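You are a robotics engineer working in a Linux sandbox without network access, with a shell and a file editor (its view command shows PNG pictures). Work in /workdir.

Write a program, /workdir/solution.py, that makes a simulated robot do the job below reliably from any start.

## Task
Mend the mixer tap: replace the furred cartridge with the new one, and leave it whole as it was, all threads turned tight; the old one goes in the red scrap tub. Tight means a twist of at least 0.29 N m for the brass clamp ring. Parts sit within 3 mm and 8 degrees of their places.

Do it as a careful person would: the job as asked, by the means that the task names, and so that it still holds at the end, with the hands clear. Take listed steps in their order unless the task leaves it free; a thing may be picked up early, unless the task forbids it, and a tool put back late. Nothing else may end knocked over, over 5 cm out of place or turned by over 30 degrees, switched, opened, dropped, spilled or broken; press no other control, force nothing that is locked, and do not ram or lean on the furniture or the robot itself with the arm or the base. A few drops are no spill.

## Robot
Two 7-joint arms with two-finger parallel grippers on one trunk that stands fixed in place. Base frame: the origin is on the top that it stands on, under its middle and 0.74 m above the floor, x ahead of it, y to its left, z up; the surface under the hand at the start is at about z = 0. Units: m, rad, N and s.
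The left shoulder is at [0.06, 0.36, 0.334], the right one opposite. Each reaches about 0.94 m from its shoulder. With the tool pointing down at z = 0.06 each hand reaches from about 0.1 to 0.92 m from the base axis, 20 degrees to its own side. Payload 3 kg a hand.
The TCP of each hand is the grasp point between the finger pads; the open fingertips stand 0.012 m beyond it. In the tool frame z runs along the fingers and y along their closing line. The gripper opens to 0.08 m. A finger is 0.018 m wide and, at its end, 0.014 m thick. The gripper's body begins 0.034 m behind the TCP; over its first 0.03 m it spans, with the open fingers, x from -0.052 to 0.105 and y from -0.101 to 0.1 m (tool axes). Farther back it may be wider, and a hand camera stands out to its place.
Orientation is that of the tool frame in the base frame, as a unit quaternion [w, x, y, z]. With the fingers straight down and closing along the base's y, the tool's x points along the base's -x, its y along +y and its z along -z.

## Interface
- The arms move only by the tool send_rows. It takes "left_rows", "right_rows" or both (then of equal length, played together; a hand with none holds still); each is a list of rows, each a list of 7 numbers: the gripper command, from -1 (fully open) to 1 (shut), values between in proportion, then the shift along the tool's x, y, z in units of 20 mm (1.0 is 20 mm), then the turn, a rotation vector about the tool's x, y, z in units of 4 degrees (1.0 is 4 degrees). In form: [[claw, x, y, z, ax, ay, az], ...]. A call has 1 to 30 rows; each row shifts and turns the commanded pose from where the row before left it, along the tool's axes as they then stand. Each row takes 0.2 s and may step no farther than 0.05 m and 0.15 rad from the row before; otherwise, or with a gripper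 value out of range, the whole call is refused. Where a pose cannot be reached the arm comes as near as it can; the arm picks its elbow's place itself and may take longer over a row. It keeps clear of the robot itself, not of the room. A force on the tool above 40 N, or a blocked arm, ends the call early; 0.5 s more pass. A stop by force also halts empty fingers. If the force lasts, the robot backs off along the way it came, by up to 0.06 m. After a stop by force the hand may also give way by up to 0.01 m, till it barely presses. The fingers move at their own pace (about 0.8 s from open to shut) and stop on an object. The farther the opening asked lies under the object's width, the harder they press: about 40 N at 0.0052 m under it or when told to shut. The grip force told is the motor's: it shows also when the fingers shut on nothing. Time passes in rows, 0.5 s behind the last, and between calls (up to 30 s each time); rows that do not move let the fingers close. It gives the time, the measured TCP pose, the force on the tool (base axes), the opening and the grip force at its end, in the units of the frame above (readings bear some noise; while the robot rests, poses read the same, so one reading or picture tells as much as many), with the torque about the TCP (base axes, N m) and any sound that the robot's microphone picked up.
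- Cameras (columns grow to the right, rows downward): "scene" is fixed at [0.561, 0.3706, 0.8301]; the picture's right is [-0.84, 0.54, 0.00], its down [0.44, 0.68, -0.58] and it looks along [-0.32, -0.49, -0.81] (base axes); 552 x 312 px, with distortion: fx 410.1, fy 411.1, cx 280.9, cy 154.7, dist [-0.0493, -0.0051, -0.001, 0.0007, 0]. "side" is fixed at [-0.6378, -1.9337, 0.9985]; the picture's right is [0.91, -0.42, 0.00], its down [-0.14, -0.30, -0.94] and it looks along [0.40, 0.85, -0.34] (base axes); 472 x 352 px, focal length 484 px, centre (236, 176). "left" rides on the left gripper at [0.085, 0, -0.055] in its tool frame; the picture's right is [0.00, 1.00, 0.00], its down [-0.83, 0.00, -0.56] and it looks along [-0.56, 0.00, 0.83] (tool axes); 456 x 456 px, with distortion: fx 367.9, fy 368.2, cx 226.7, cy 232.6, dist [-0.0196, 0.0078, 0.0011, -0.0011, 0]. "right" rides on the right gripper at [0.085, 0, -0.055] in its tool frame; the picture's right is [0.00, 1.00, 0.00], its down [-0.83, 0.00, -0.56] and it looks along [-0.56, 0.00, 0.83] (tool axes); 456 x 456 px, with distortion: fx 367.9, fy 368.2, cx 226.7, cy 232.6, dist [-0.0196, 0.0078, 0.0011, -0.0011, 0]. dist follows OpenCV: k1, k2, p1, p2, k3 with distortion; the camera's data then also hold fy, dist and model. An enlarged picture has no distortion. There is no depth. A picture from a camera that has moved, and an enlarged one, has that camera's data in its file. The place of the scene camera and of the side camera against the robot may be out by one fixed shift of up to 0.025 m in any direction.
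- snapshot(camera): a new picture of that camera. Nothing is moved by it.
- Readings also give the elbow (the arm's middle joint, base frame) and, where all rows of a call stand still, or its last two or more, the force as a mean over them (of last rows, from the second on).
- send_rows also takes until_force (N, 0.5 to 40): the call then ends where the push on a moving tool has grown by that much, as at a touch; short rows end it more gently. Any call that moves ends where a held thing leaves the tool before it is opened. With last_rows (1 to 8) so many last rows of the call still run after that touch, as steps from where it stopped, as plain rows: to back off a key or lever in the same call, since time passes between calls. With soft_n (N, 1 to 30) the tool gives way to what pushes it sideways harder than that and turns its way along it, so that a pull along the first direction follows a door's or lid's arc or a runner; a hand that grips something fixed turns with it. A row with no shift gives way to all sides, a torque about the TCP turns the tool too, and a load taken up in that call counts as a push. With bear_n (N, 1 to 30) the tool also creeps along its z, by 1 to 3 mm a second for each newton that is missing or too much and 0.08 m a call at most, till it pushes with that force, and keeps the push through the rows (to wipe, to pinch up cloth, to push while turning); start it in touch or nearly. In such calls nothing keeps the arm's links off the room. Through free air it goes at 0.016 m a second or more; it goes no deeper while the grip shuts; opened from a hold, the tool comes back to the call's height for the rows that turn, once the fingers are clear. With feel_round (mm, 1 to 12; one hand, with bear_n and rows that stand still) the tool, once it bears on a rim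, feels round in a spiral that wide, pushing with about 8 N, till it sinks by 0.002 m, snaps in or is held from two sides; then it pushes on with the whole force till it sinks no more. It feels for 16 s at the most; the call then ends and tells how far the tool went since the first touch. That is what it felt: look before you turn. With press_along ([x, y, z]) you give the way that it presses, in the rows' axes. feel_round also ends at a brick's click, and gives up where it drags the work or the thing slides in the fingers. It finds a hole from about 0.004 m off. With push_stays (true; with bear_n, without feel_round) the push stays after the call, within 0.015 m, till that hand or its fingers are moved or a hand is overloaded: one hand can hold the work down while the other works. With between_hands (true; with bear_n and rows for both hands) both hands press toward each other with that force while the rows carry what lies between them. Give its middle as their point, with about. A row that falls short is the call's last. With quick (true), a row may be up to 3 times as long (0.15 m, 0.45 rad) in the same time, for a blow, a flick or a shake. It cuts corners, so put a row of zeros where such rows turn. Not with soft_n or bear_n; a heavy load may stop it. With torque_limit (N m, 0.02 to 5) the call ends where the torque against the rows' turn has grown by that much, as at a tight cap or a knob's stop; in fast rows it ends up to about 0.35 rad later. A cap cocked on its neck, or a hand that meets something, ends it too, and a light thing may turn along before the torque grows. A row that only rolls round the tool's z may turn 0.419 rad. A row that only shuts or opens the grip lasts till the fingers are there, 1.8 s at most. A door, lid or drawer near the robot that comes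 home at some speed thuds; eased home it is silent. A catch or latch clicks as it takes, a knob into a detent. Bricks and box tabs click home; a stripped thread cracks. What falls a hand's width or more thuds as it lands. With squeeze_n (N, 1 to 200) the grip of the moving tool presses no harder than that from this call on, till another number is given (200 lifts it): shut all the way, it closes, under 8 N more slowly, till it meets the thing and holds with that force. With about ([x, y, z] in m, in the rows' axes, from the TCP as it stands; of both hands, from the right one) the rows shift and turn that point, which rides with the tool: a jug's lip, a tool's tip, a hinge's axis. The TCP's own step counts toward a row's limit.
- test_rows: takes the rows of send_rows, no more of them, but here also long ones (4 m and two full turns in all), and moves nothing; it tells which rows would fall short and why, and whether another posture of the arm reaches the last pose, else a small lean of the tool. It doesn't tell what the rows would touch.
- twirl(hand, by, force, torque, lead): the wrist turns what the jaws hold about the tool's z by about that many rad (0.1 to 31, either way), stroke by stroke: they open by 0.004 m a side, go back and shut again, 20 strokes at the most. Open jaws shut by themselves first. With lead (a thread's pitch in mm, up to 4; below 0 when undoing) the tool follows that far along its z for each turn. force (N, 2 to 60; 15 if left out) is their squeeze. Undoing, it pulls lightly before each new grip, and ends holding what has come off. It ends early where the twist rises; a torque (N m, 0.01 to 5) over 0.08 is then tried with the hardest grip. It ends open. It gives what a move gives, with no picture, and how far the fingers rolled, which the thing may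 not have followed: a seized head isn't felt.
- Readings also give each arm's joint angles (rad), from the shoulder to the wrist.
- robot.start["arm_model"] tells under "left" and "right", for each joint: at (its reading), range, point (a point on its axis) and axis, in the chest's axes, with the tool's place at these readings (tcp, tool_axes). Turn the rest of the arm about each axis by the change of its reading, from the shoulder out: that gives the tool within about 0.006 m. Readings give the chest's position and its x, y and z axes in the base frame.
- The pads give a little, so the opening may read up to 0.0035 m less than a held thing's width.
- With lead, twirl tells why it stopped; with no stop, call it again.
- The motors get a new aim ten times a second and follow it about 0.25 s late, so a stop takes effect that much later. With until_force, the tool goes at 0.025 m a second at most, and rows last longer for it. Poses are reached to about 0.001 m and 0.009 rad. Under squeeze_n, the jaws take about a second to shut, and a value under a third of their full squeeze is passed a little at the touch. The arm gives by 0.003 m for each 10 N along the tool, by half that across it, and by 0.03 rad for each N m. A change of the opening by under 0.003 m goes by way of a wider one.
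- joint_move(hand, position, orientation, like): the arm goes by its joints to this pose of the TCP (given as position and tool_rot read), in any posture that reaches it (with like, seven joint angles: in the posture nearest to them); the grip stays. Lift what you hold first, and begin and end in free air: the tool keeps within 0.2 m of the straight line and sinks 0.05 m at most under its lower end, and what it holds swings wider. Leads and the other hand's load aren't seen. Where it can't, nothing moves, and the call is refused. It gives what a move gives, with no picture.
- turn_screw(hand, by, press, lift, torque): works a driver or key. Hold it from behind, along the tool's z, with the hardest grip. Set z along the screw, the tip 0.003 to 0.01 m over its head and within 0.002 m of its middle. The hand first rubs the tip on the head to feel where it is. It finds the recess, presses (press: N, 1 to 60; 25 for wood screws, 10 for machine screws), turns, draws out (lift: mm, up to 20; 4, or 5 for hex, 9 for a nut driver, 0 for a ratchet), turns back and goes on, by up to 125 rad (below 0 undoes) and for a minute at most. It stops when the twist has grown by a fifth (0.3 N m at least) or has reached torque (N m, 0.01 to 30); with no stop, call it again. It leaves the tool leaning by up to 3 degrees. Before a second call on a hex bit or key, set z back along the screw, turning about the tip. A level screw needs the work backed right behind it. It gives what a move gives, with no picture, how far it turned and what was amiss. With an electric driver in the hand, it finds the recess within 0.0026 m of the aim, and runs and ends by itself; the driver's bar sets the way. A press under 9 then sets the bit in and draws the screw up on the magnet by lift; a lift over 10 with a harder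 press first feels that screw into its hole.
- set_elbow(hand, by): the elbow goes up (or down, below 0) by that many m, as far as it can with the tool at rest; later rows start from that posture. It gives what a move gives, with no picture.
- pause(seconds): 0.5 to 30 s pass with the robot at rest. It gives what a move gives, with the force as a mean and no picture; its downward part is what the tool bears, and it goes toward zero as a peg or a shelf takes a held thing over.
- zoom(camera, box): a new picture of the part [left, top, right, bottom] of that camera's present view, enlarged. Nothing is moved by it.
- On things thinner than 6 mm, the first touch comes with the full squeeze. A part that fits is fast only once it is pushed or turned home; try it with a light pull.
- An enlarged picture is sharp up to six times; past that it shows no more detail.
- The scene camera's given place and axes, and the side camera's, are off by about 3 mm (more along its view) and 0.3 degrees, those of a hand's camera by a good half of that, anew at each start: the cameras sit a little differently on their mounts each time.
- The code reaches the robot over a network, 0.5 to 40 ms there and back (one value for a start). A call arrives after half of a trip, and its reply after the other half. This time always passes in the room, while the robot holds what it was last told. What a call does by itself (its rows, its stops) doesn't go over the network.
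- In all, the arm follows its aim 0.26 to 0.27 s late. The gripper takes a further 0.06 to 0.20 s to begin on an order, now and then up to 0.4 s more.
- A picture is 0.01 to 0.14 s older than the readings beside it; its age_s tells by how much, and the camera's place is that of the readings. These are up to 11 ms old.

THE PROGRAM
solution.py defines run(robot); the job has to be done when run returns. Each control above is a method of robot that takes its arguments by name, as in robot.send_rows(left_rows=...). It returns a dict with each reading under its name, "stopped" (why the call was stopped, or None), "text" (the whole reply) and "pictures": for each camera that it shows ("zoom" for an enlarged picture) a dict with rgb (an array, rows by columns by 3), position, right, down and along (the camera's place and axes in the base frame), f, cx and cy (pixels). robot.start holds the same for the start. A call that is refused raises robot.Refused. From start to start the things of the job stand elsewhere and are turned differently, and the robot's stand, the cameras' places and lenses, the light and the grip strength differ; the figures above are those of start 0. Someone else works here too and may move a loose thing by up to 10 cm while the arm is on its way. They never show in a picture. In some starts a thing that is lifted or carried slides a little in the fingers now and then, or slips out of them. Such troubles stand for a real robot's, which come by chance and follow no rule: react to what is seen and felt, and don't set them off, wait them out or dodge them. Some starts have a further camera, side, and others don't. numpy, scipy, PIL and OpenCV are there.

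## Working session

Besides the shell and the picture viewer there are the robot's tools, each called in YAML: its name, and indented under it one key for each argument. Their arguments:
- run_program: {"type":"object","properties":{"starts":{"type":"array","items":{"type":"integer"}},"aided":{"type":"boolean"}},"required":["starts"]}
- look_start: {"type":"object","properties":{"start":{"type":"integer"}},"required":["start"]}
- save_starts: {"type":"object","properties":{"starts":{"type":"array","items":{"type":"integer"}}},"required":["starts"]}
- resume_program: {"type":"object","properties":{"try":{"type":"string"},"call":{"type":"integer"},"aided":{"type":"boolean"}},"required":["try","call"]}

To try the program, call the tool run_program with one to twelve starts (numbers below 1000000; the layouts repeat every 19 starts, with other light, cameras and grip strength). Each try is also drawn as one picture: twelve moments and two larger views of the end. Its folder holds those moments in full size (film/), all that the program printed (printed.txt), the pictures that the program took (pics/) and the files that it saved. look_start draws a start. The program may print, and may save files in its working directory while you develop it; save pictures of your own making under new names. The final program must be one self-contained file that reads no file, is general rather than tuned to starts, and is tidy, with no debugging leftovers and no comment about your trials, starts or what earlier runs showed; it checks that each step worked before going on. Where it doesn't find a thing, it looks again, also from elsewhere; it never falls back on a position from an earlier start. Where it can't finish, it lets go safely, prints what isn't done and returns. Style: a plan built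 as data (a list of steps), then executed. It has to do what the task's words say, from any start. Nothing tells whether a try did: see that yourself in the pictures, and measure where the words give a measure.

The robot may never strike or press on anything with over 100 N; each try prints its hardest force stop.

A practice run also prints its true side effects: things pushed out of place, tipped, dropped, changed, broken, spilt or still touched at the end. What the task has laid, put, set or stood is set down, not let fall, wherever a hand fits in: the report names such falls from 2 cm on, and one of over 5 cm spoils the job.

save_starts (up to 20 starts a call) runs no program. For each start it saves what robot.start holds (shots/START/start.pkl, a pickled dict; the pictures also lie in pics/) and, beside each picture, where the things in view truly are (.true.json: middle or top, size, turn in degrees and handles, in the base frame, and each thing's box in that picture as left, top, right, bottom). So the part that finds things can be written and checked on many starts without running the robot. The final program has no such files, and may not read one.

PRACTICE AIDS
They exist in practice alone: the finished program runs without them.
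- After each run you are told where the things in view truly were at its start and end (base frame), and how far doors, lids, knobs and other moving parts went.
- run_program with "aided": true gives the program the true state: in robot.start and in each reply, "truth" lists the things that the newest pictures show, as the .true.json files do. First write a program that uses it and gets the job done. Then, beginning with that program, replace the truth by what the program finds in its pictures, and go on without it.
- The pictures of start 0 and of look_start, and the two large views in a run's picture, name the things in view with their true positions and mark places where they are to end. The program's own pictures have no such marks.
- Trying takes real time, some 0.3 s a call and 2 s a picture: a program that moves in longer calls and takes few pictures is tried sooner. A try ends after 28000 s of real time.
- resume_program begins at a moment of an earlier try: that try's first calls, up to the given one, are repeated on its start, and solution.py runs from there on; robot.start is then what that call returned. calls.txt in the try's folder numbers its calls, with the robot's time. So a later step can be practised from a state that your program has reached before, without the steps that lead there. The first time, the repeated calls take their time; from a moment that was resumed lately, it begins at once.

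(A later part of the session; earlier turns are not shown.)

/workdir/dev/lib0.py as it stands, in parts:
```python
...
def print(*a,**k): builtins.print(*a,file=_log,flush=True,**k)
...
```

```bash
cd /workdir && ls && cat src/00_head.py src/10_arm.py dev/devhead.py
```

```text
dev
pics
runs
shots
solution.py
src
start0
"""Replaces the cartridge of a mixer tap with one arm, guided by that hand's camera and by touch.

A pose is the array [x, y, z, yaw, pitch, roll] (m and degrees; all angles zero: fingers straight down,
the camera on the side of the base's -x). Yaw is never wrapped, so that the wrist turns the right way round.
"""
import re
from dataclasses import dataclass, field

import cv2
import numpy as np
from scipy import ndimage
from scipy.optimize import least_squares
from scipy.spatial.transform import Rotation


class Trouble(Exception):
    """A step did not work out, but may be tried again."""


class Lost(Trouble):
    """The held part has left the fingers."""


# ---------------------------------------------------------------- geometry

DOWN = np.diag([-1.0, 1.0, -1.0])
UP = np.array([0.0, 0.0, 1.0])
CAMERA_AT = np.array([0.085, 0.0, -0.055])


def pose_at(xy, z, yaw, pitch=0.0, roll=0.0):
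    return np.array([xy[0], xy[1], z, yaw, pitch, roll], float)


def changed(pose, **new):
    pose = np.array(pose, float)
    for name, value in new.items():
        pose[("x", "y", "z", "yaw", "pitch", "roll").index(name)] = value
    return pose


def axes(pose):
    return Rotation.from_euler("ZYX", pose[3:], degrees=True).as_matrix() @ DOWN


def heading(degrees):
    return np.array([np.cos(np.radians(degrees)), np.sin(np.radians(degrees))])


def bearing(vector):
    return float(np.degrees(np.arctan2(vector[1], vector[0])))


def wrap(degrees, near=0.0, period=360.0):
    return near + (degrees - near + period / 2) % period - period / 2


def turn_z(degrees):
    return Rotation.from_euler("z", degrees, degrees=True).as_matrix()


def norm(vector):
    return float(np.linalg.norm(vector))


def subdivide(path, step, turn):
    """The poses along a path, no more than step (m) and turn (degrees) apart."""
    poses = [path[0]]
    for a, b in zip(path, path[1:]):
        count = int(np.ceil(max(norm(b[:3] - a[:3]) / step, norm(b[3:] - a[3:]) / turn) - 1e-9))
        poses += [a + (b - a) * (i + 1) / count for i in range(count)]
    return poses


# ---------------------------------------------------------------- the arm

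class Arm:
    """One arm: its readings, its moves and its kinematics."""

    def __init__(self, robot, side):
        self.robot, self.side = robot, side
        self.outward = 1.0 if side == "left" else -1.0
        self.reply = robot.start
        self.claw = -1.0
        self.heard = ""
        model, chest = robot.start["arm_model"][side], np.array(robot.start["chest position"])
        self.zero = np.array(model["at"])
        self.low, self.high = np.array(model["range"]).T
        self.points = np.array(model["point"]) + chest
        self.lines = np.array(model["axis"]) / np.linalg.norm(model["axis"], axis=1, keepdims=True)
        self.tip = np.array(model["tcp"]) + chest
        self.tip_axes = Rotation.from_matrix(np.array(model["tool_axes"]).T).as_matrix()
        self.shoulder = self.points[0]
        self.aim = np.zeros(6)
        self.aim = self.pose

    def read(self, name):
        return self.reply[f"{self.side}_{name}"]

    @property
    def pose(self):
        w, x, y, z = self.read("tool_rot")
        angles = (Rotation.from_quat([x, y, z, w]) * Rotation.from_matrix(DOWN)).as_euler("ZYX", degrees=True)
        angles[0] = wrap(angles[0], self.aim[3])
        return np.r_[self.read("position"), angles]

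    @property
    def gap(self):
        return self.read("finger_gap")

    @property
    def force(self):
        return np.array(self.reply.get(f"{self.side}_mean force", self.read("ft_force")))

    @property
    def stopped(self):
        return self.reply["stopped"] or ""

    def note(self, reply):
        self.reply = reply
        self.heard += " " + str(reply.get("heard", ""))

    def rows(self, poses):
        rows = []
        for a, b in zip(poses, poses[1:]):
            shift = axes(a).T @ (b[:3] - a[:3]) / 0.02
            turn = Rotation.from_matrix(axes(a).T @ axes(b)).as_rotvec(degrees=True) / 4
            rows.append([float(v) for v in (self.claw, *shift, *turn)])
        return rows

    def send(self, rows, **options):
        self.note(self.robot.send_rows(**{f"{self.side}_rows": rows}, **options))

    def move(self, *path, step=0.035, turn=7.5, **options):
        """Goes along the path. Tells whether it came to its end."""
        poses = subdivide([self.aim, *path], step, turn)
        for first in range(0, len(poses) - 1, 30):
            stretch = poses[first:first + 31]
            self.send(self.rows(stretch), **options)
            self.aim = stretch[-1]
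            miss = self.pose - self.aim
            if self.stopped or "out of reach" in self.reply["text"] or norm(miss[:3]) > 0.012 or norm(miss[3:]) > 5:
                self.aim = self.pose
                return False
            if "soft_n" in options or "bear_n" in options:
                self.aim = self.pose
        return True

    def settle(self, goal, point=(0, 0, 0), within=0.0003):
        """Corrects the pose by its reading, until a point that rides with the tool is where it should be."""
        self.move(goal, step=0.01)
        for _ in range(5):
            pose = self.pose
            miss = goal[:3] + axes(goal) @ point - pose[:3] - axes(pose) @ point
            skew = goal[3:] - pose[3:]
            if norm(miss[:2]) < within and abs(miss[2]) < 2 * within and norm(skew) < 0.6:
                break
            self.aim = pose
            self.move(goal if norm(skew) >= 0.6 else np.r_[pose[:3] + miss, pose[3:]])
        self.aim = goal.copy()

    def hold_still(self, rows=2):
        self.send([[self.claw, 0, 0, 0, 0, 0, 0]] * rows)

    def fingers(self, gap, squeeze=200):
        self.claw = float(np.clip(1 - gap / 0.04, -1, 1))
        self.send([[self.claw, 0, 0, 0, 0, 0, 0]], squeeze_n=squeeze)

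    def rehearse(self, path):
        """Tries a path without moving. Gives the last pose that is in reach and the robot's objection, if any."""
        fineness = 1.0
        while len(poses := subdivide([self.aim, *path], 0.08 * fineness, 5 * fineness)) > 31:
            fineness *= 1.25
        if len(poses) < 2:
            return self.aim, ""
        text = self.robot.test_rows(**{f"{self.side}_rows": self.rows(poses)})["text"]
        short = re.search(r"fall short: row (\d+)", text)
        return (poses[int(short.group(1)) - 1], text) if short else (poses[-1], "")

    def forward(self, joints):
        """The TCP, the tool's axes, and a point and a direction of each joint's axis."""
        turn, shift, points, lines = np.eye(3), np.zeros(3), [], []
        steps = Rotation.from_rotvec(self.lines * (joints - self.zero)[:, None]).as_matrix()
        for point, line, step in zip(self.points, self.lines, steps):
            points.append(turn @ point + shift)
            lines.append(turn @ line)
            shift = shift + turn @ (point - step @ point)
            turn = turn @ step
        return turn @ self.tip + shift, turn @ self.tip_axes, np.array(points), np.array(lines)

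    def posture(self, pose, swing):
        """Joint angles for a pose, with the elbow swung outward by about that many degrees; None if there are none."""
        reach = bearing(pose[:2] - self.shoulder[:2])
        guess = np.radians([-self.outward * reach - 80, swing, 95, 130, 0, 60, self.outward * (pose[3] - reach)])
        wanted = axes(pose)

        def miss(joints):
            tip, tool, points, _ = self.forward(joints)
            line = (points[4] - points[0]) / norm(points[4] - points[0])
            beside = np.cross(UP, line) * self.outward
            elbow = points[3] - points[0]
            swung = np.arctan2(elbow @ beside, elbow @ np.cross(line, beside) * self.outward)
            return np.r_[tip - pose[:3], 0.3 * Rotation.from_matrix(wanted @ tool.T).as_rotvec(),
                         0.003 * (swung - np.radians(swing))]

        low, high = self.low + 0.03, self.high - 0.03
        fit = least_squares(miss, np.clip(guess, low + 0.01, high - 0.01), bounds=(low, high), max_nfev=60)
        return fit.x if norm(fit.fun[:6]) < 0.002 else None

    def jump(self, pose, joints):
        """Goes by the joints to a pose, in the posture nearest to the given one. Tells whether it did."""
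        x, y, z, w = Rotation.from_matrix(axes(pose)).as_quat()
        try:
            self.note(self.robot.joint_move(hand=self.side, position=[float(v) for v in pose[:3]],
                                            orientation=[float(v) for v in (w, x, y, z)],
                                            like=[float(v) for v in joints]))
        except self.robot.Refused:
            return False
        self.aim = pose.copy()
        if self.stopped:
            self.aim = self.pose
        return not self.stopped

    def park(self, azimuth=63.0):
        """Turns the whole arm away to its own side, with the upper arm upright."""
        joints = np.radians([-azimuth, -3, 0, 123, 0, 60, 0])
        tip = self.forward(joints)[0]
        return self.jump(pose_at(tip, max(tip[2], 0.34), azimuth * self.outward), joints)

    def natural_yaw(self, xy):
        return bearing(np.asarray(xy)[:2] - self.shoulder[:2])

    def yaw_near(self, yaw, xy):
        """The same yaw, written as the turn that the wrist can make at that place."""
        return wrap(yaw, self.natural_yaw(xy) - 80 * self.outward)


import builtins, pickle
np.set_printoptions(precision=4, suppress=True, linewidth=170)
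_log=open('log.txt','w')
def log(*a,**k): builtins.print(*a,file=_log,flush=True,**k)
```

```bash
cd /workdir && cat dev/c1.py dev/geo.py dev/mont.py; ls runs runs/014_start0 runs/014_start0/pics | head -80
```

```text
def campose(cam,yaw,pitch):
    p=pose_at(cam,cam[2],yaw,pitch); p[:3]-=axes(p)@CAMERA_AT; return p
def run(robot):
    L=Arm(robot,'left'); A=Arm(robot,'right'); out=[]
    def snap(tag,box=None):
        r=robot.zoom(camera='left',box=box) if box else robot.snapshot(camera='left')
        pic=r['pictures']['zoom' if box else 'left']; out.append((tag,pic,L.pose,r.get('truth'))); pickle.dump(out,open('data.pkl','wb')); return pic
    def zoom(tag,pic,P,half):
        d=np.array(P)-pic['position']; z=d@pic['along']
        u=pic['cx']+pic['f']*(d@pic['right'])/z; v=pic['cy']+pic['f']*(d@pic['down'])/z; h=int(max(38,pic['f']*half/z))
        u=int(np.clip(u,h,456-h)); v=int(np.clip(v,h,456-h)); return snap(tag,[u-h,v-h,u+h,v+h])
    log('park',A.park(),A.read('joint angles'),A.pose)
    for cam,yaw,pitch in (((0.33,0.12,0.58),-45,28),((0.21,-0.08,0.58),-80,26)):
        P=campose(cam,yaw,pitch); q=L.posture(P,35); log('survey',P,q)
        log(L.jump(P,q),L.read('joint angles')); L.hold_still(); snap('survey')
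    tr={t['name']:t for t in out[-1][3]+out[0][3]}
    T=np.array(tr['chrome dome']['centre']); nat=L.natural_yaw(T)
    H=pose_at((0.28,-0.06),0.36,-70); L.move(H); log(L.read('joint angles'))
    for dy in (0,55,-55,-100):
        yaw=nat+dy
        for r,z,pitch in ((0.0,0.3,10),(0.08,0.3,5),(0.16,0.3,0),(0.0,0.42,10),(0.1,0.42,0)):
            P=pose_at(T[:2]-r*heading(yaw),z,yaw,pitch); path=[changed(H,yaw=yaw),P]
            last,why=L.rehearse(path)
            if not why:
                ok=L.move(*path); L.hold_still(); log('view',dy,r,z,ok,L.pose-P,L.read('joint angles')); pic=snap('tap'); zoom('tapzoom',pic,[T[0],T[1],0.03],0.1)
                L.move(changed(H,yaw=yaw)); break
            else: log('   no',dy,r,z,why[why.index('('):][:90])
    C=np.array(tr['new cartridge']['centre'])
    for dy in (0,-30,30,-60,60):
        P=pose_at(C,0.2,L.natural_yaw(C)+dy); path=[changed(H,yaw=P[3]),changed(H,yaw=P[3],z=0.22),P,changed(P,z=0.12)]
        last,why=L.rehearse(path)
        if not why:
            L.move(*path[:-1]); L.hold_still(); pic=snap('cart'); zoom('cartzoom',pic,C,0.045)
            L.move(path[-1],until_force=10); L.hold_still(); pic=snap('cartlow'); zoom('cartlowzoom',pic,C,0.045); log('cart',dy,L.pose,L.read('joint angles'))
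            L.move(P); break
        else: log('   no cart',dy,why[why.index('('):][:90])
import numpy as np, cv2, pickle
def project(pic,P):
    P=np.atleast_2d(P)-pic['position']
    x=P@pic['right']/(P@pic['along']); y=P@pic['down']/(P@pic['along'])
    if pic.get('dist') is not None:
        k1,k2,p1,p2,k3=pic['dist']; r2=x*x+y*y; k=1+r2*(k1+r2*(k2+r2*k3))
        x,y=x*k+2*p1*x*y+p2*(r2+2*x*x), y*k+p1*(r2+2*y*y)+2*p2*x*y
    return np.stack([pic['cx']+pic['f']*x,pic['cy']+pic.get('fy',pic['f'])*y],-1)
def rays(pic,uv):
    uv=np.atleast_2d(uv).astype(float)
    K=np.array([[pic['f'],0,pic['cx']],[0,pic.get('fy',pic['f']),pic['cy']],[0,0,1]])
    d=np.array(pic['dist'],float) if pic.get('dist') is not None else np.zeros(5)
    xy=cv2.undistortPoints(uv.reshape(-1,1,2),K,d).reshape(-1,2)
    r=xy[:,:1]*pic['right']+xy[:,1:]*pic['down']+pic['along']
    return r/np.linalg.norm(r,axis=1,keepdims=True)
def onz(pic,uv,z):
    r=rays(pic,uv); return pic['position']+r*((z-pic['position'][2])/r[:,2])[:,None]
def ony(pic,uv,y):
    r=rays(pic,uv); return pic['position']+r*((y-pic['position'][1])/r[:,1])[:,None]
def start(s): return pickle.load(open(f'/workdir/shots/{s}/start.pkl','rb'))
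import sys,numpy as np
from PIL import Image
out=sys.argv[1]; cols=int(sys.argv[2]); ims=[Image.open(f).convert('RGB') for f in sys.argv[3:]]
w=max(i.width for i in ims); h=max(i.height for i in ims)
rows=(len(ims)+cols-1)//cols
M=Image.new('RGB',(w*cols,h*rows))
for k,i in enumerate(ims): M.paste(i,((k%cols)*w,(k//cols)*h))
M.save(out)
runs:
002_start0
003_start0
004_start0
005_start0
006_start0
007_start0
008_start1
008_start2
008_start4
009_start2
010_start0
011_start0
012_start0
013_start0
014_start0
014_start1
014_start11
014_start12
014_start17
014_start2
014_start4
014_start5

runs/014_start0:
calls.txt
data.pkl
film
film.png
log.txt
pics
printed.txt
solution.py

runs/014_start0/pics:
000_left.json
000_left.png
000_right.json
000_right.png
000_scene.json
000_scene.png
000_side.json
000_side.png
005_left.json
005_left.png
008_left.json
008_left.png
014_left.json
014_left.png
015_zoom.json
015_zoom.png
021_left.json
021_left.png
022_zoom.json
022_zoom.png
028_left.json
028_left.png
029_zoom.json
029_zoom.png
035_left.json
035_left.png
036_zoom.json
036_zoom.png
042_left.json
042_left.png
043_zoom.json
043_zoom.png
047_left.json
047_left.png
048_zoom.json
048_zoom.png
```

```bash
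cd /workdir && python3 dev/mont.py /tmp/m.png 4 runs/014_start0/pics/005_left.png runs/014_start0/pics/008_left.png runs/014_start0/pics/014_left.png runs/014_start0/pics/015_zoom.png runs/014_start0/pics/021_left.png runs/014_start0/pics/022_zoom.png runs/014_start0/pics/029_zoom.png runs/014_start0/pics/036_zoom.png runs/014_start0/pics/042_left.png runs/014_start0/pics/043_zoom.png runs/014_start0/pics/047_left.png runs/014_start0/pics/048_zoom.png; cat runs/014_start0/log.txt; python3 -c "
import pickle
d=pickle.load(open('runs/014_start0/data.pkl','rb'))
print([x[0] for x in d]); 
for t in d[0][3]: print(t)
print({k:v for k,v in d[3][1].items() if k!='rgb'})
print({k:v for k,v in d[2][1].items() if k!='rgb'})"
```

```text
park True [-1.052, -0.066, -0.045, 2.126, -0.007, 1.082, 0.009] [  0.2995  -0.8296   0.3404 -63.185    0.0376  -0.1576]
survey [  0.3648   0.0852   0.4915 -45.      28.       0.    ] [-0.9224  0.4906  1.9745  1.7463 -0.2898  2.0636  0.3426]
True [-0.904, 0.51, 1.97, 1.744, -0.3, 2.068, 0.358]
survey [  0.2191  -0.1315   0.4933 -80.      26.       0.    ] [ 0.3162  0.4993  1.3337  1.3178 -0.4032  2.1287  0.1919]
True [0.305, 0.508, 1.353, 1.321, -0.41, 2.129, 0.201]
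[-0.768, 0.627, 2.039, 2.236, -0.579, 1.274, 0.321]
view 0 0.0 0.3 True [-0.0015  0.0009  0.0007  0.1386 -0.2042 -0.0577] [-0.834, 0.579, 1.876, 2.26, -0.527, 1.306, 0.438]
view 55 0.0 0.3 True [-0.0007  0.0006  0.0007 -0.0001 -0.0107 -0.2104] [-1.026, 0.503, 1.972, 2.332, -0.339, 1.133, 1.227]
view -55 0.0 0.3 True [-0.0007  0.      0.     -0.077  -0.2227  0.079 ] [-0.749, 0.731, 1.888, 2.283, -0.796, 1.398, -0.328]
view -100 0.0 0.3 True [-0.0002  0.0004  0.0002  0.2837  0.0213  0.1456] [-0.745, 0.911, 1.932, 2.354, -1.014, 1.429, -0.977]
cart 0 [  0.2455  -0.1673   0.1178 -70.4627   0.1597   0.0275] [0.234, 0.677, 1.011, 2.133, -0.831, 0.801, 0.548]
['survey', 'survey', 'tap', 'tapzoom', 'tap', 'tapzoom', 'tap', 'tapzoom', 'tap', 'tapzoom', 'cart', 'cartzoom', 'cartlow', 'cartlowzoom']
{'name': 'new cartridge', 'centre': [0.245, -0.167, 0.036], 'size': [0.035, 0.038, 0.072], 'yaw': 152.0, 'tilt': 0, 'foot_top_z': [0.0, 0.073]}
{'name': 'chrome dome', 'centre': [0.34, 0.0, 0.12], 'size': [0.054, 0.054, 0.034], 'yaw': -90.0, 'tilt': 0, 'foot_top_z': [0.103, 0.137]}
{'name': 'mixer lever', 'centre': [0.306, 0.0, 0.155], 'size': [0.042, 0.109, 0.033], 'yaw': -90.0, 'tilt': 0, 'foot_top_z': [0.139, 0.172]}
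{'name': 'red scrap tub', 'top': [0.055, -0.16, 0.004], 'size': [0.12, 0.09], 'yaw': 96.0}
{'position': array([0.2925, 0.0596, 0.3702]), 'right': array([ 0.7874,  0.6164, -0.0017]), 'down': array([ 0.5616, -0.7163,  0.414 ]), 'along': array([ 0.254 , -0.327 , -0.9103]), 'f': 778.3, 'cx': 224.7, 'cy': 393.6, 'age_s': 0.048}
{'position': array([0.2925, 0.0596, 0.3703]), 'right': array([ 0.7874,  0.6164, -0.0017]), 'down': array([ 0.5616, -0.7164,  0.414 ]), 'along': array([ 0.254 , -0.327 , -0.9103]), 'f': 367.9, 'cx': 226.7, 'cy': 232.6, 'fy': 368.2, 'dist': array([-0.0196,  0.0078,  0.0011, -0.0011,  0.    ]), 'model': 'radial', 'age_s': 0.031}
```

View /tmp/m.png

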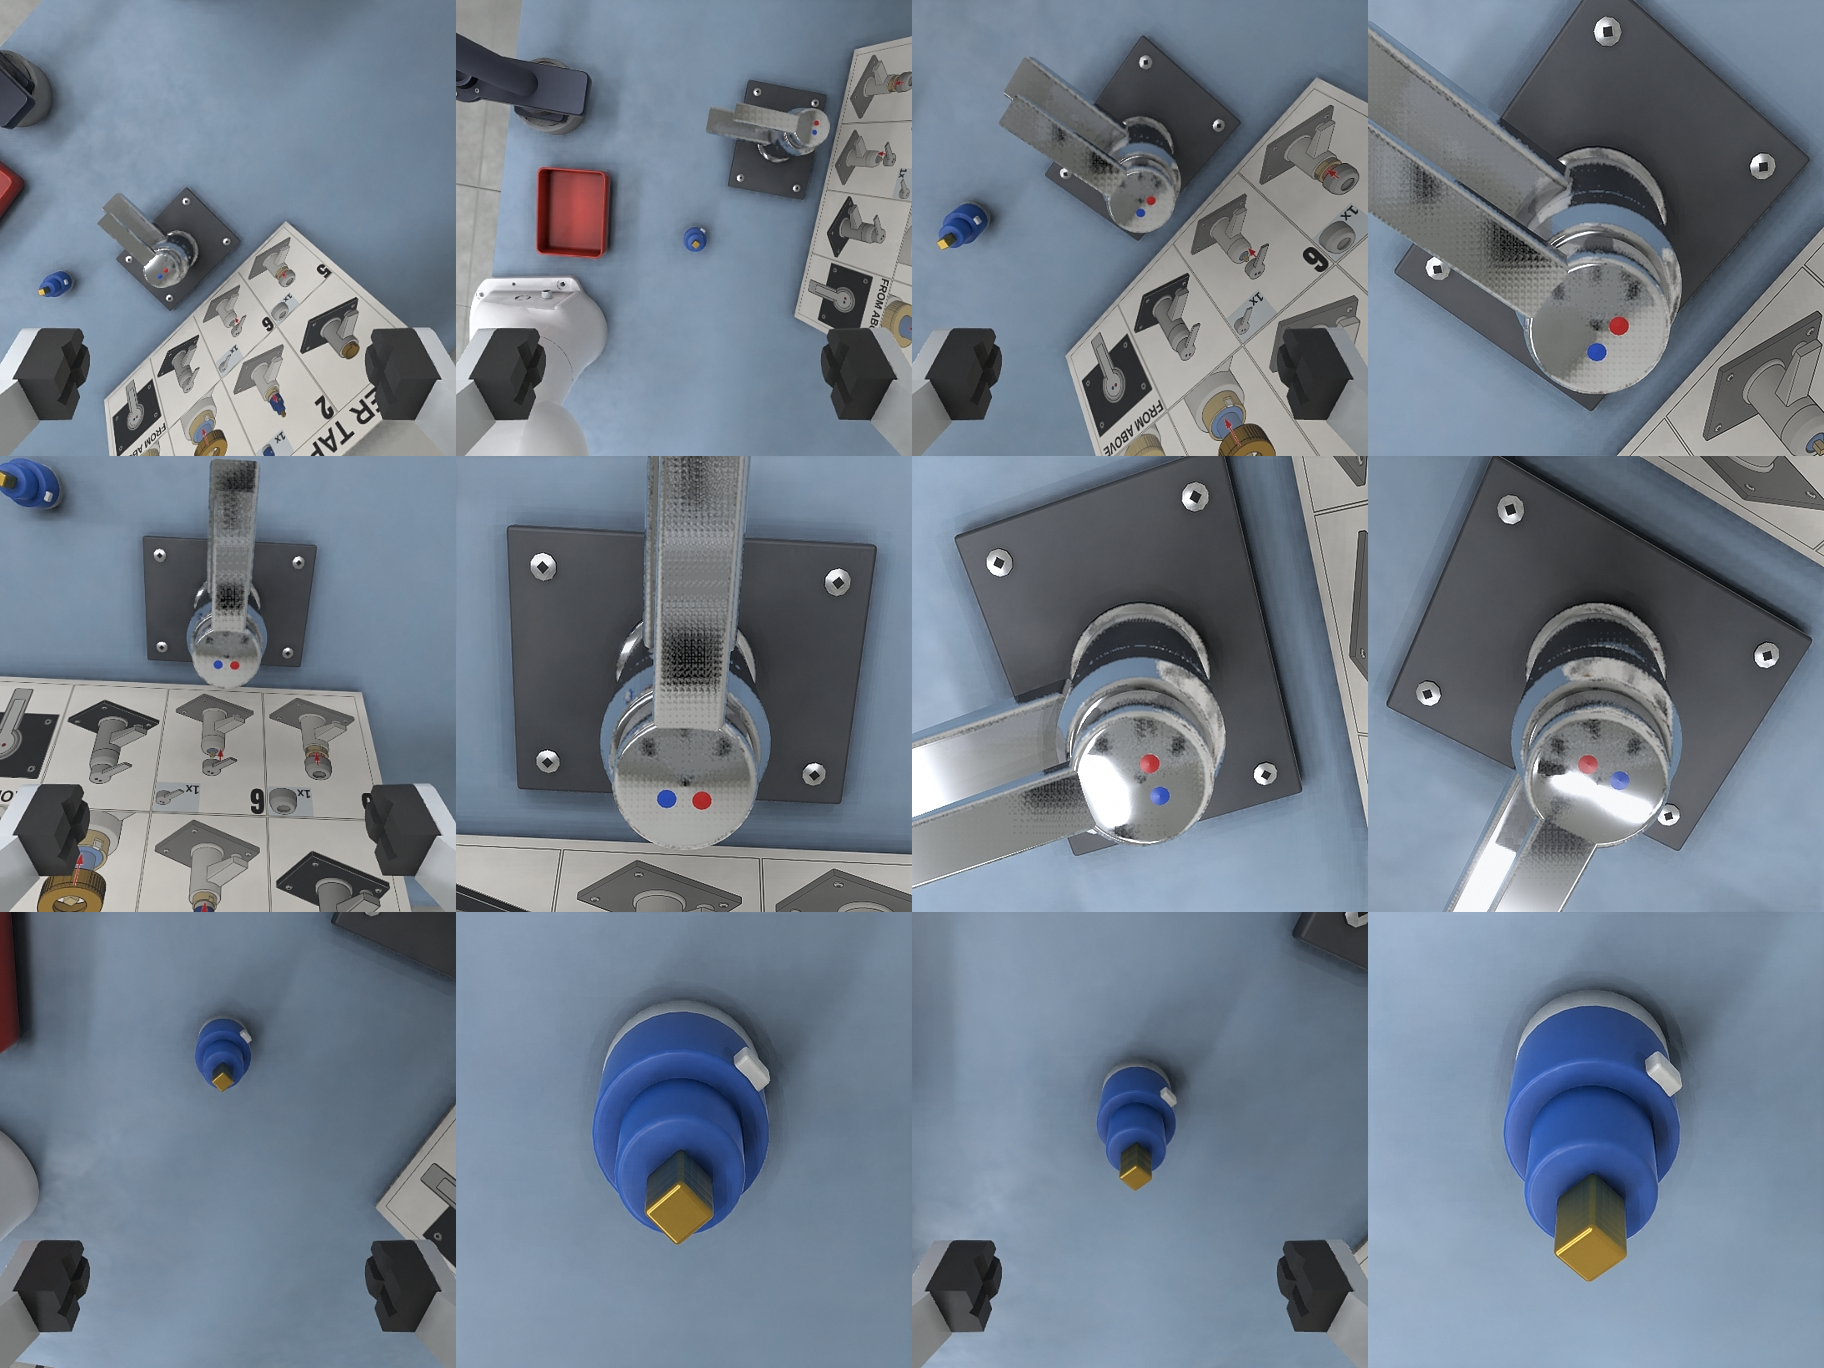

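```bash
cd /workdir && cat > /tmp/v.py <<'E'
import pickle,sys,numpy as np
from PIL import Image
tag=sys.argv[1]; cols=int(sys.argv[2]); sc=float(sys.argv[3])
ims=[]
for s in (0,1,2,4,5,11,12,17):
    d=pickle.load(open(f'runs/014_start{s}/data.pkl','rb'))
    ims+= [Image.fromarray(np.asarray(x[1]['rgb'],np.uint8)) for x in d if x[0] in tag.split(',')]
w=int(456*sc); rows=(len(ims)+cols-1)//cols
M=Image.new('RGB',(w*cols,w*rows))
for k,i in enumerate(ims): M.paste(i.resize((w,w),Image.LANCZOS),((k%cols)*w,(k//cols)*w))
M.save('/tmp/m.png')
E
python3 /tmp/v.py survey 4 1
```

```text
(no output)
```

View /tmp/m.png

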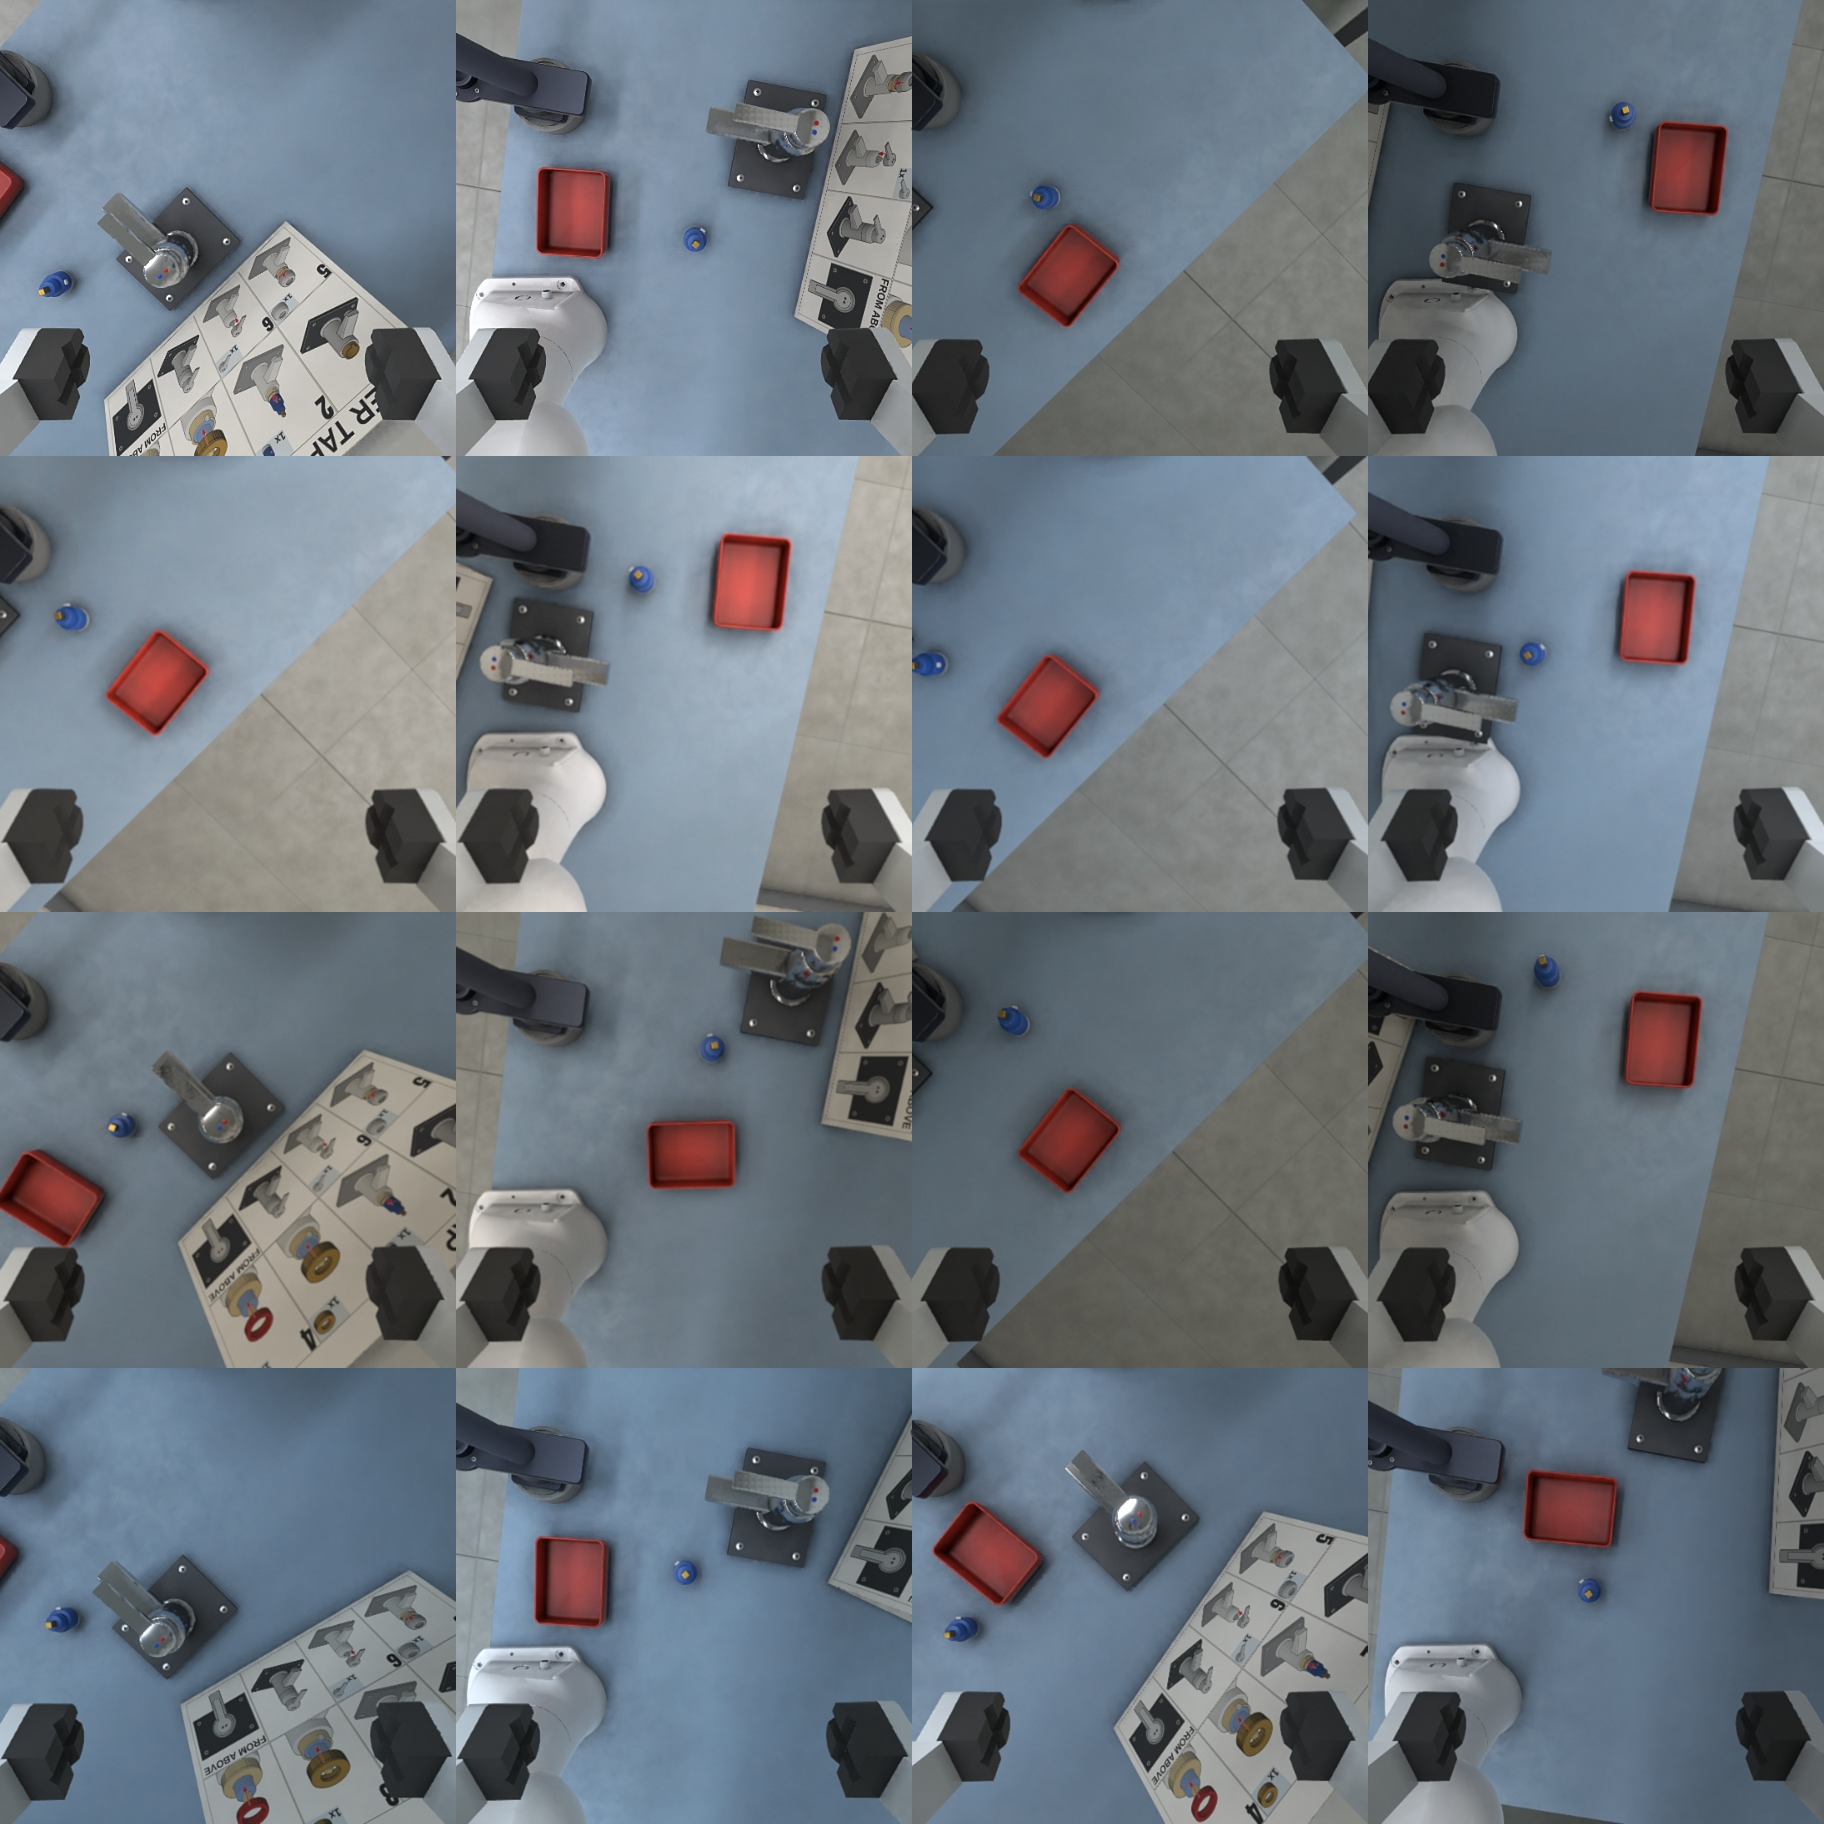

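```bash
cd /workdir && ls dev runs/00[2-7]_start0 runs/01[0-3]_start0 | tr '\n' ' '; echo; for r in 012 013; do echo "== $r"; sed -n '/^def run/,$p' runs/${r}_start0/solution.py | head -60; done
```

```text
dev: c1.py devhead.py e1.py e10.py e11.py e2.py e3.py e4.py e5.py e6.py e7.py e8.py e9.py geo.py kin.py lib0.py mont.py t_ik.py  runs/002_start0: c1.pkl c1.png c1z.pkl c1z.png c2.pkl c2.png c2z.pkl c2z.png calls.txt film film.png leaf.pkl leaf.png leafz0.pkl leafz0.png leafz1.pkl leafz1.png leafz2.pkl leafz2.png leafz3.pkl leafz3.png pics printed.txt solution.py tap0.pkl tap0.png tap0z.pkl tap0z.png tap1.pkl tap1.png tap1z.pkl tap1z.png  runs/003_start0: calls.txt film film.png held.pkl held.png lever.pkl lever.png o0.pkl o0.png o1.pkl o1.png o2.pkl o2.png o3.pkl o3.png o4.pkl o4.png pics printed.txt solution.py top.pkl top.png  runs/004_start0: calls.txt film film.png o1.pkl o1.png pics printed.txt solution.py  runs/005_start0: calls.txt dome.pkl dome.png film film.png held.pkl held.png held2.pkl held2.png o1.pkl o1.png o2.pkl o2.png o3.pkl o3.png o4.pkl o4.png o5.pkl o5.png o6.pkl o6.png pics printed.txt red.pkl red.png solution.py top.pkl top.png top2.pkl top2.png top3.pkl top3.png top4.pkl top4.png  runs/006_start0: calls.txt film film.png o1.pkl o1.png pics printed.txt solution.py  runs/007_start0: calls.txt film film.png held.pkl held.png held2.pkl held2.png o2.pkl o2.png o3.pkl o3.png o4.pkl o4.png o5.pkl o5.png o6.pkl o6.png o7.pkl o7.png pics printed.txt solution.py top3.pkl top3.png top4.pkl top4.png  runs/010_start0: calls.txt film film.png held.pkl held.png log.txt pics printed.txt solution.py  runs/011_start0: calls.txt film film.png log.txt pics printed.txt solution.py  runs/012_start0: calls.txt film film.png log.txt pics printed.txt solution.py  runs/013_start0: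 calls.txt film film.png log.txt pics printed.txt solution.py 
== 012
def run(robot):
    L=Arm(robot,'left'); L.claw=-0.5
    L.grip(0); short(L,'grip'); tr(robot,'brass')
    Z=[1,0,0,0,0,0,0]
    for k in range(14):
        L.send([[1,0,0,0,0,0,-0.25],Z,Z,Z]); short(L,'undo')
    t=tr(robot,'brass')
    for k in range(34):
        L.send([[1,0,0,0,0,0,0.25],Z,Z,Z]); short(L,'fine')
        if k%4==3: tr(robot,'brass')
        if L.r.get('heard'): break
    print(L.r['text'])
== 013
def run(robot):
    L=Arm(robot,'left'); L.claw=1
    L.grip(0.056); settle(L,[0.34,0,0.1262],down(0))
    for k in range(3):
        L.r=robot.twirl(hand='left',by=24,force=15,lead=1.5,torque=0.45); short(L,'twirl'); L.extra(); tr(robot,'brass')
        if L.r['stopped']: break
    L.claw=-0.5; L.grip(0); short(L,'grip'); tr(robot,'brass')
    Z=[1,0,0,0,0,0,0]
    for k in range(3):
        L.send([[1,0,0,0,0,0,0.25],Z]); T=[L.g('wrist_torque')[2]]
        for j in range(7): T.append(robot.pause(seconds=0.5)['left_wrist_torque'][2])
        print(T,np.mean(T)); tr(robot,'brass')
    L.grip(0.065); L.go([0.34,0,0.2],down(0))
    for name,h,z0,z1,op in (('red',0.0135,0.169,0.130,0.05),('dome',0.018,0.174,0.117,0.068),('lever',0.0145,0.171,0.148,0.06)):
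        c={'red':[0.2,0.07],'dome':[0.2,-0.01],'lever':[0.3,0.2]}[name]; yaw=0 if name!='dome' else 180
        if name=='dome': yaw=-90
        L.grip(op); L.go([*c,0.2],down(yaw)); t=tr(robot,name); c=np.array(t['centre'][:2])
        if name=='lever':
            yaw=t['yaw']+90; c=c+0.0335*np.array([np.cos(np.radians(yaw)),np.sin(np.radians(yaw))])
        if name=='dome':
            L.go([c[0]-0.02,c[1],0.1],down(yaw))
        L.go([*c,0.045],down(yaw)); settle(L,[*c,h],down(yaw)); L.grip(0); short(L,'grip'); tr(robot,name)
        L.go([*c,0.2],down(yaw)); yaw=0 if name!='dome' else -90
        L.go([0.34,0,0.2],down(yaw)); settle(L,[0.34,0,z0],down(yaw)); tr(robot,name)
        while L.p[2]>z1:
            dz=0.004 if L.p[2]>z1+0.012 else 0.001
            L.send([[1,0,0,dz/0.02,0,0,0],Z,Z],until_force=20); short(L,name)
            if L.r['stopped'] or L.g('ft_force')[2]>18: break
        tr(robot,name); L.grip(op); L.go([0.34,0,0.22]); tr(robot,name)
```

```bash
cd /workdir && python3 dev/mont.py /tmp/m.png 4 runs/003_start0/lever*.png runs/003_start0/held*.png runs/005_start0/dome*.png runs/005_start0/red*.png runs/005_start0/held*.png runs/007_start0/held*.png runs/007_start0/top*.png 2>&1 | tail -1; ls runs/003_start0/*.png runs/005_start0/*.png runs/007_start0/*.png
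```

```text
runs/003_start0/film.png
runs/003_start0/held.png
runs/003_start0/lever.png
runs/003_start0/o0.png
runs/003_start0/o1.png
runs/003_start0/o2.png
runs/003_start0/o3.png
runs/003_start0/o4.png
runs/003_start0/top.png
runs/005_start0/dome.png
runs/005_start0/film.png
runs/005_start0/held.png
runs/005_start0/held2.png
runs/005_start0/o1.png
runs/005_start0/o2.png
runs/005_start0/o3.png
runs/005_start0/o4.png
runs/005_start0/o5.png
runs/005_start0/o6.png
runs/005_start0/red.png
runs/005_start0/top.png
runs/005_start0/top2.png
runs/005_start0/top3.png
runs/005_start0/top4.png
runs/007_start0/film.png
runs/007_start0/held.png
runs/007_start0/held2.png
runs/007_start0/o2.png
runs/007_start0/o3.png
runs/007_start0/o4.png
runs/007_start0/o5.png
runs/007_start0/o6.png
runs/007_start0/o7.png
runs/007_start0/top3.png
runs/007_start0/top4.png
```

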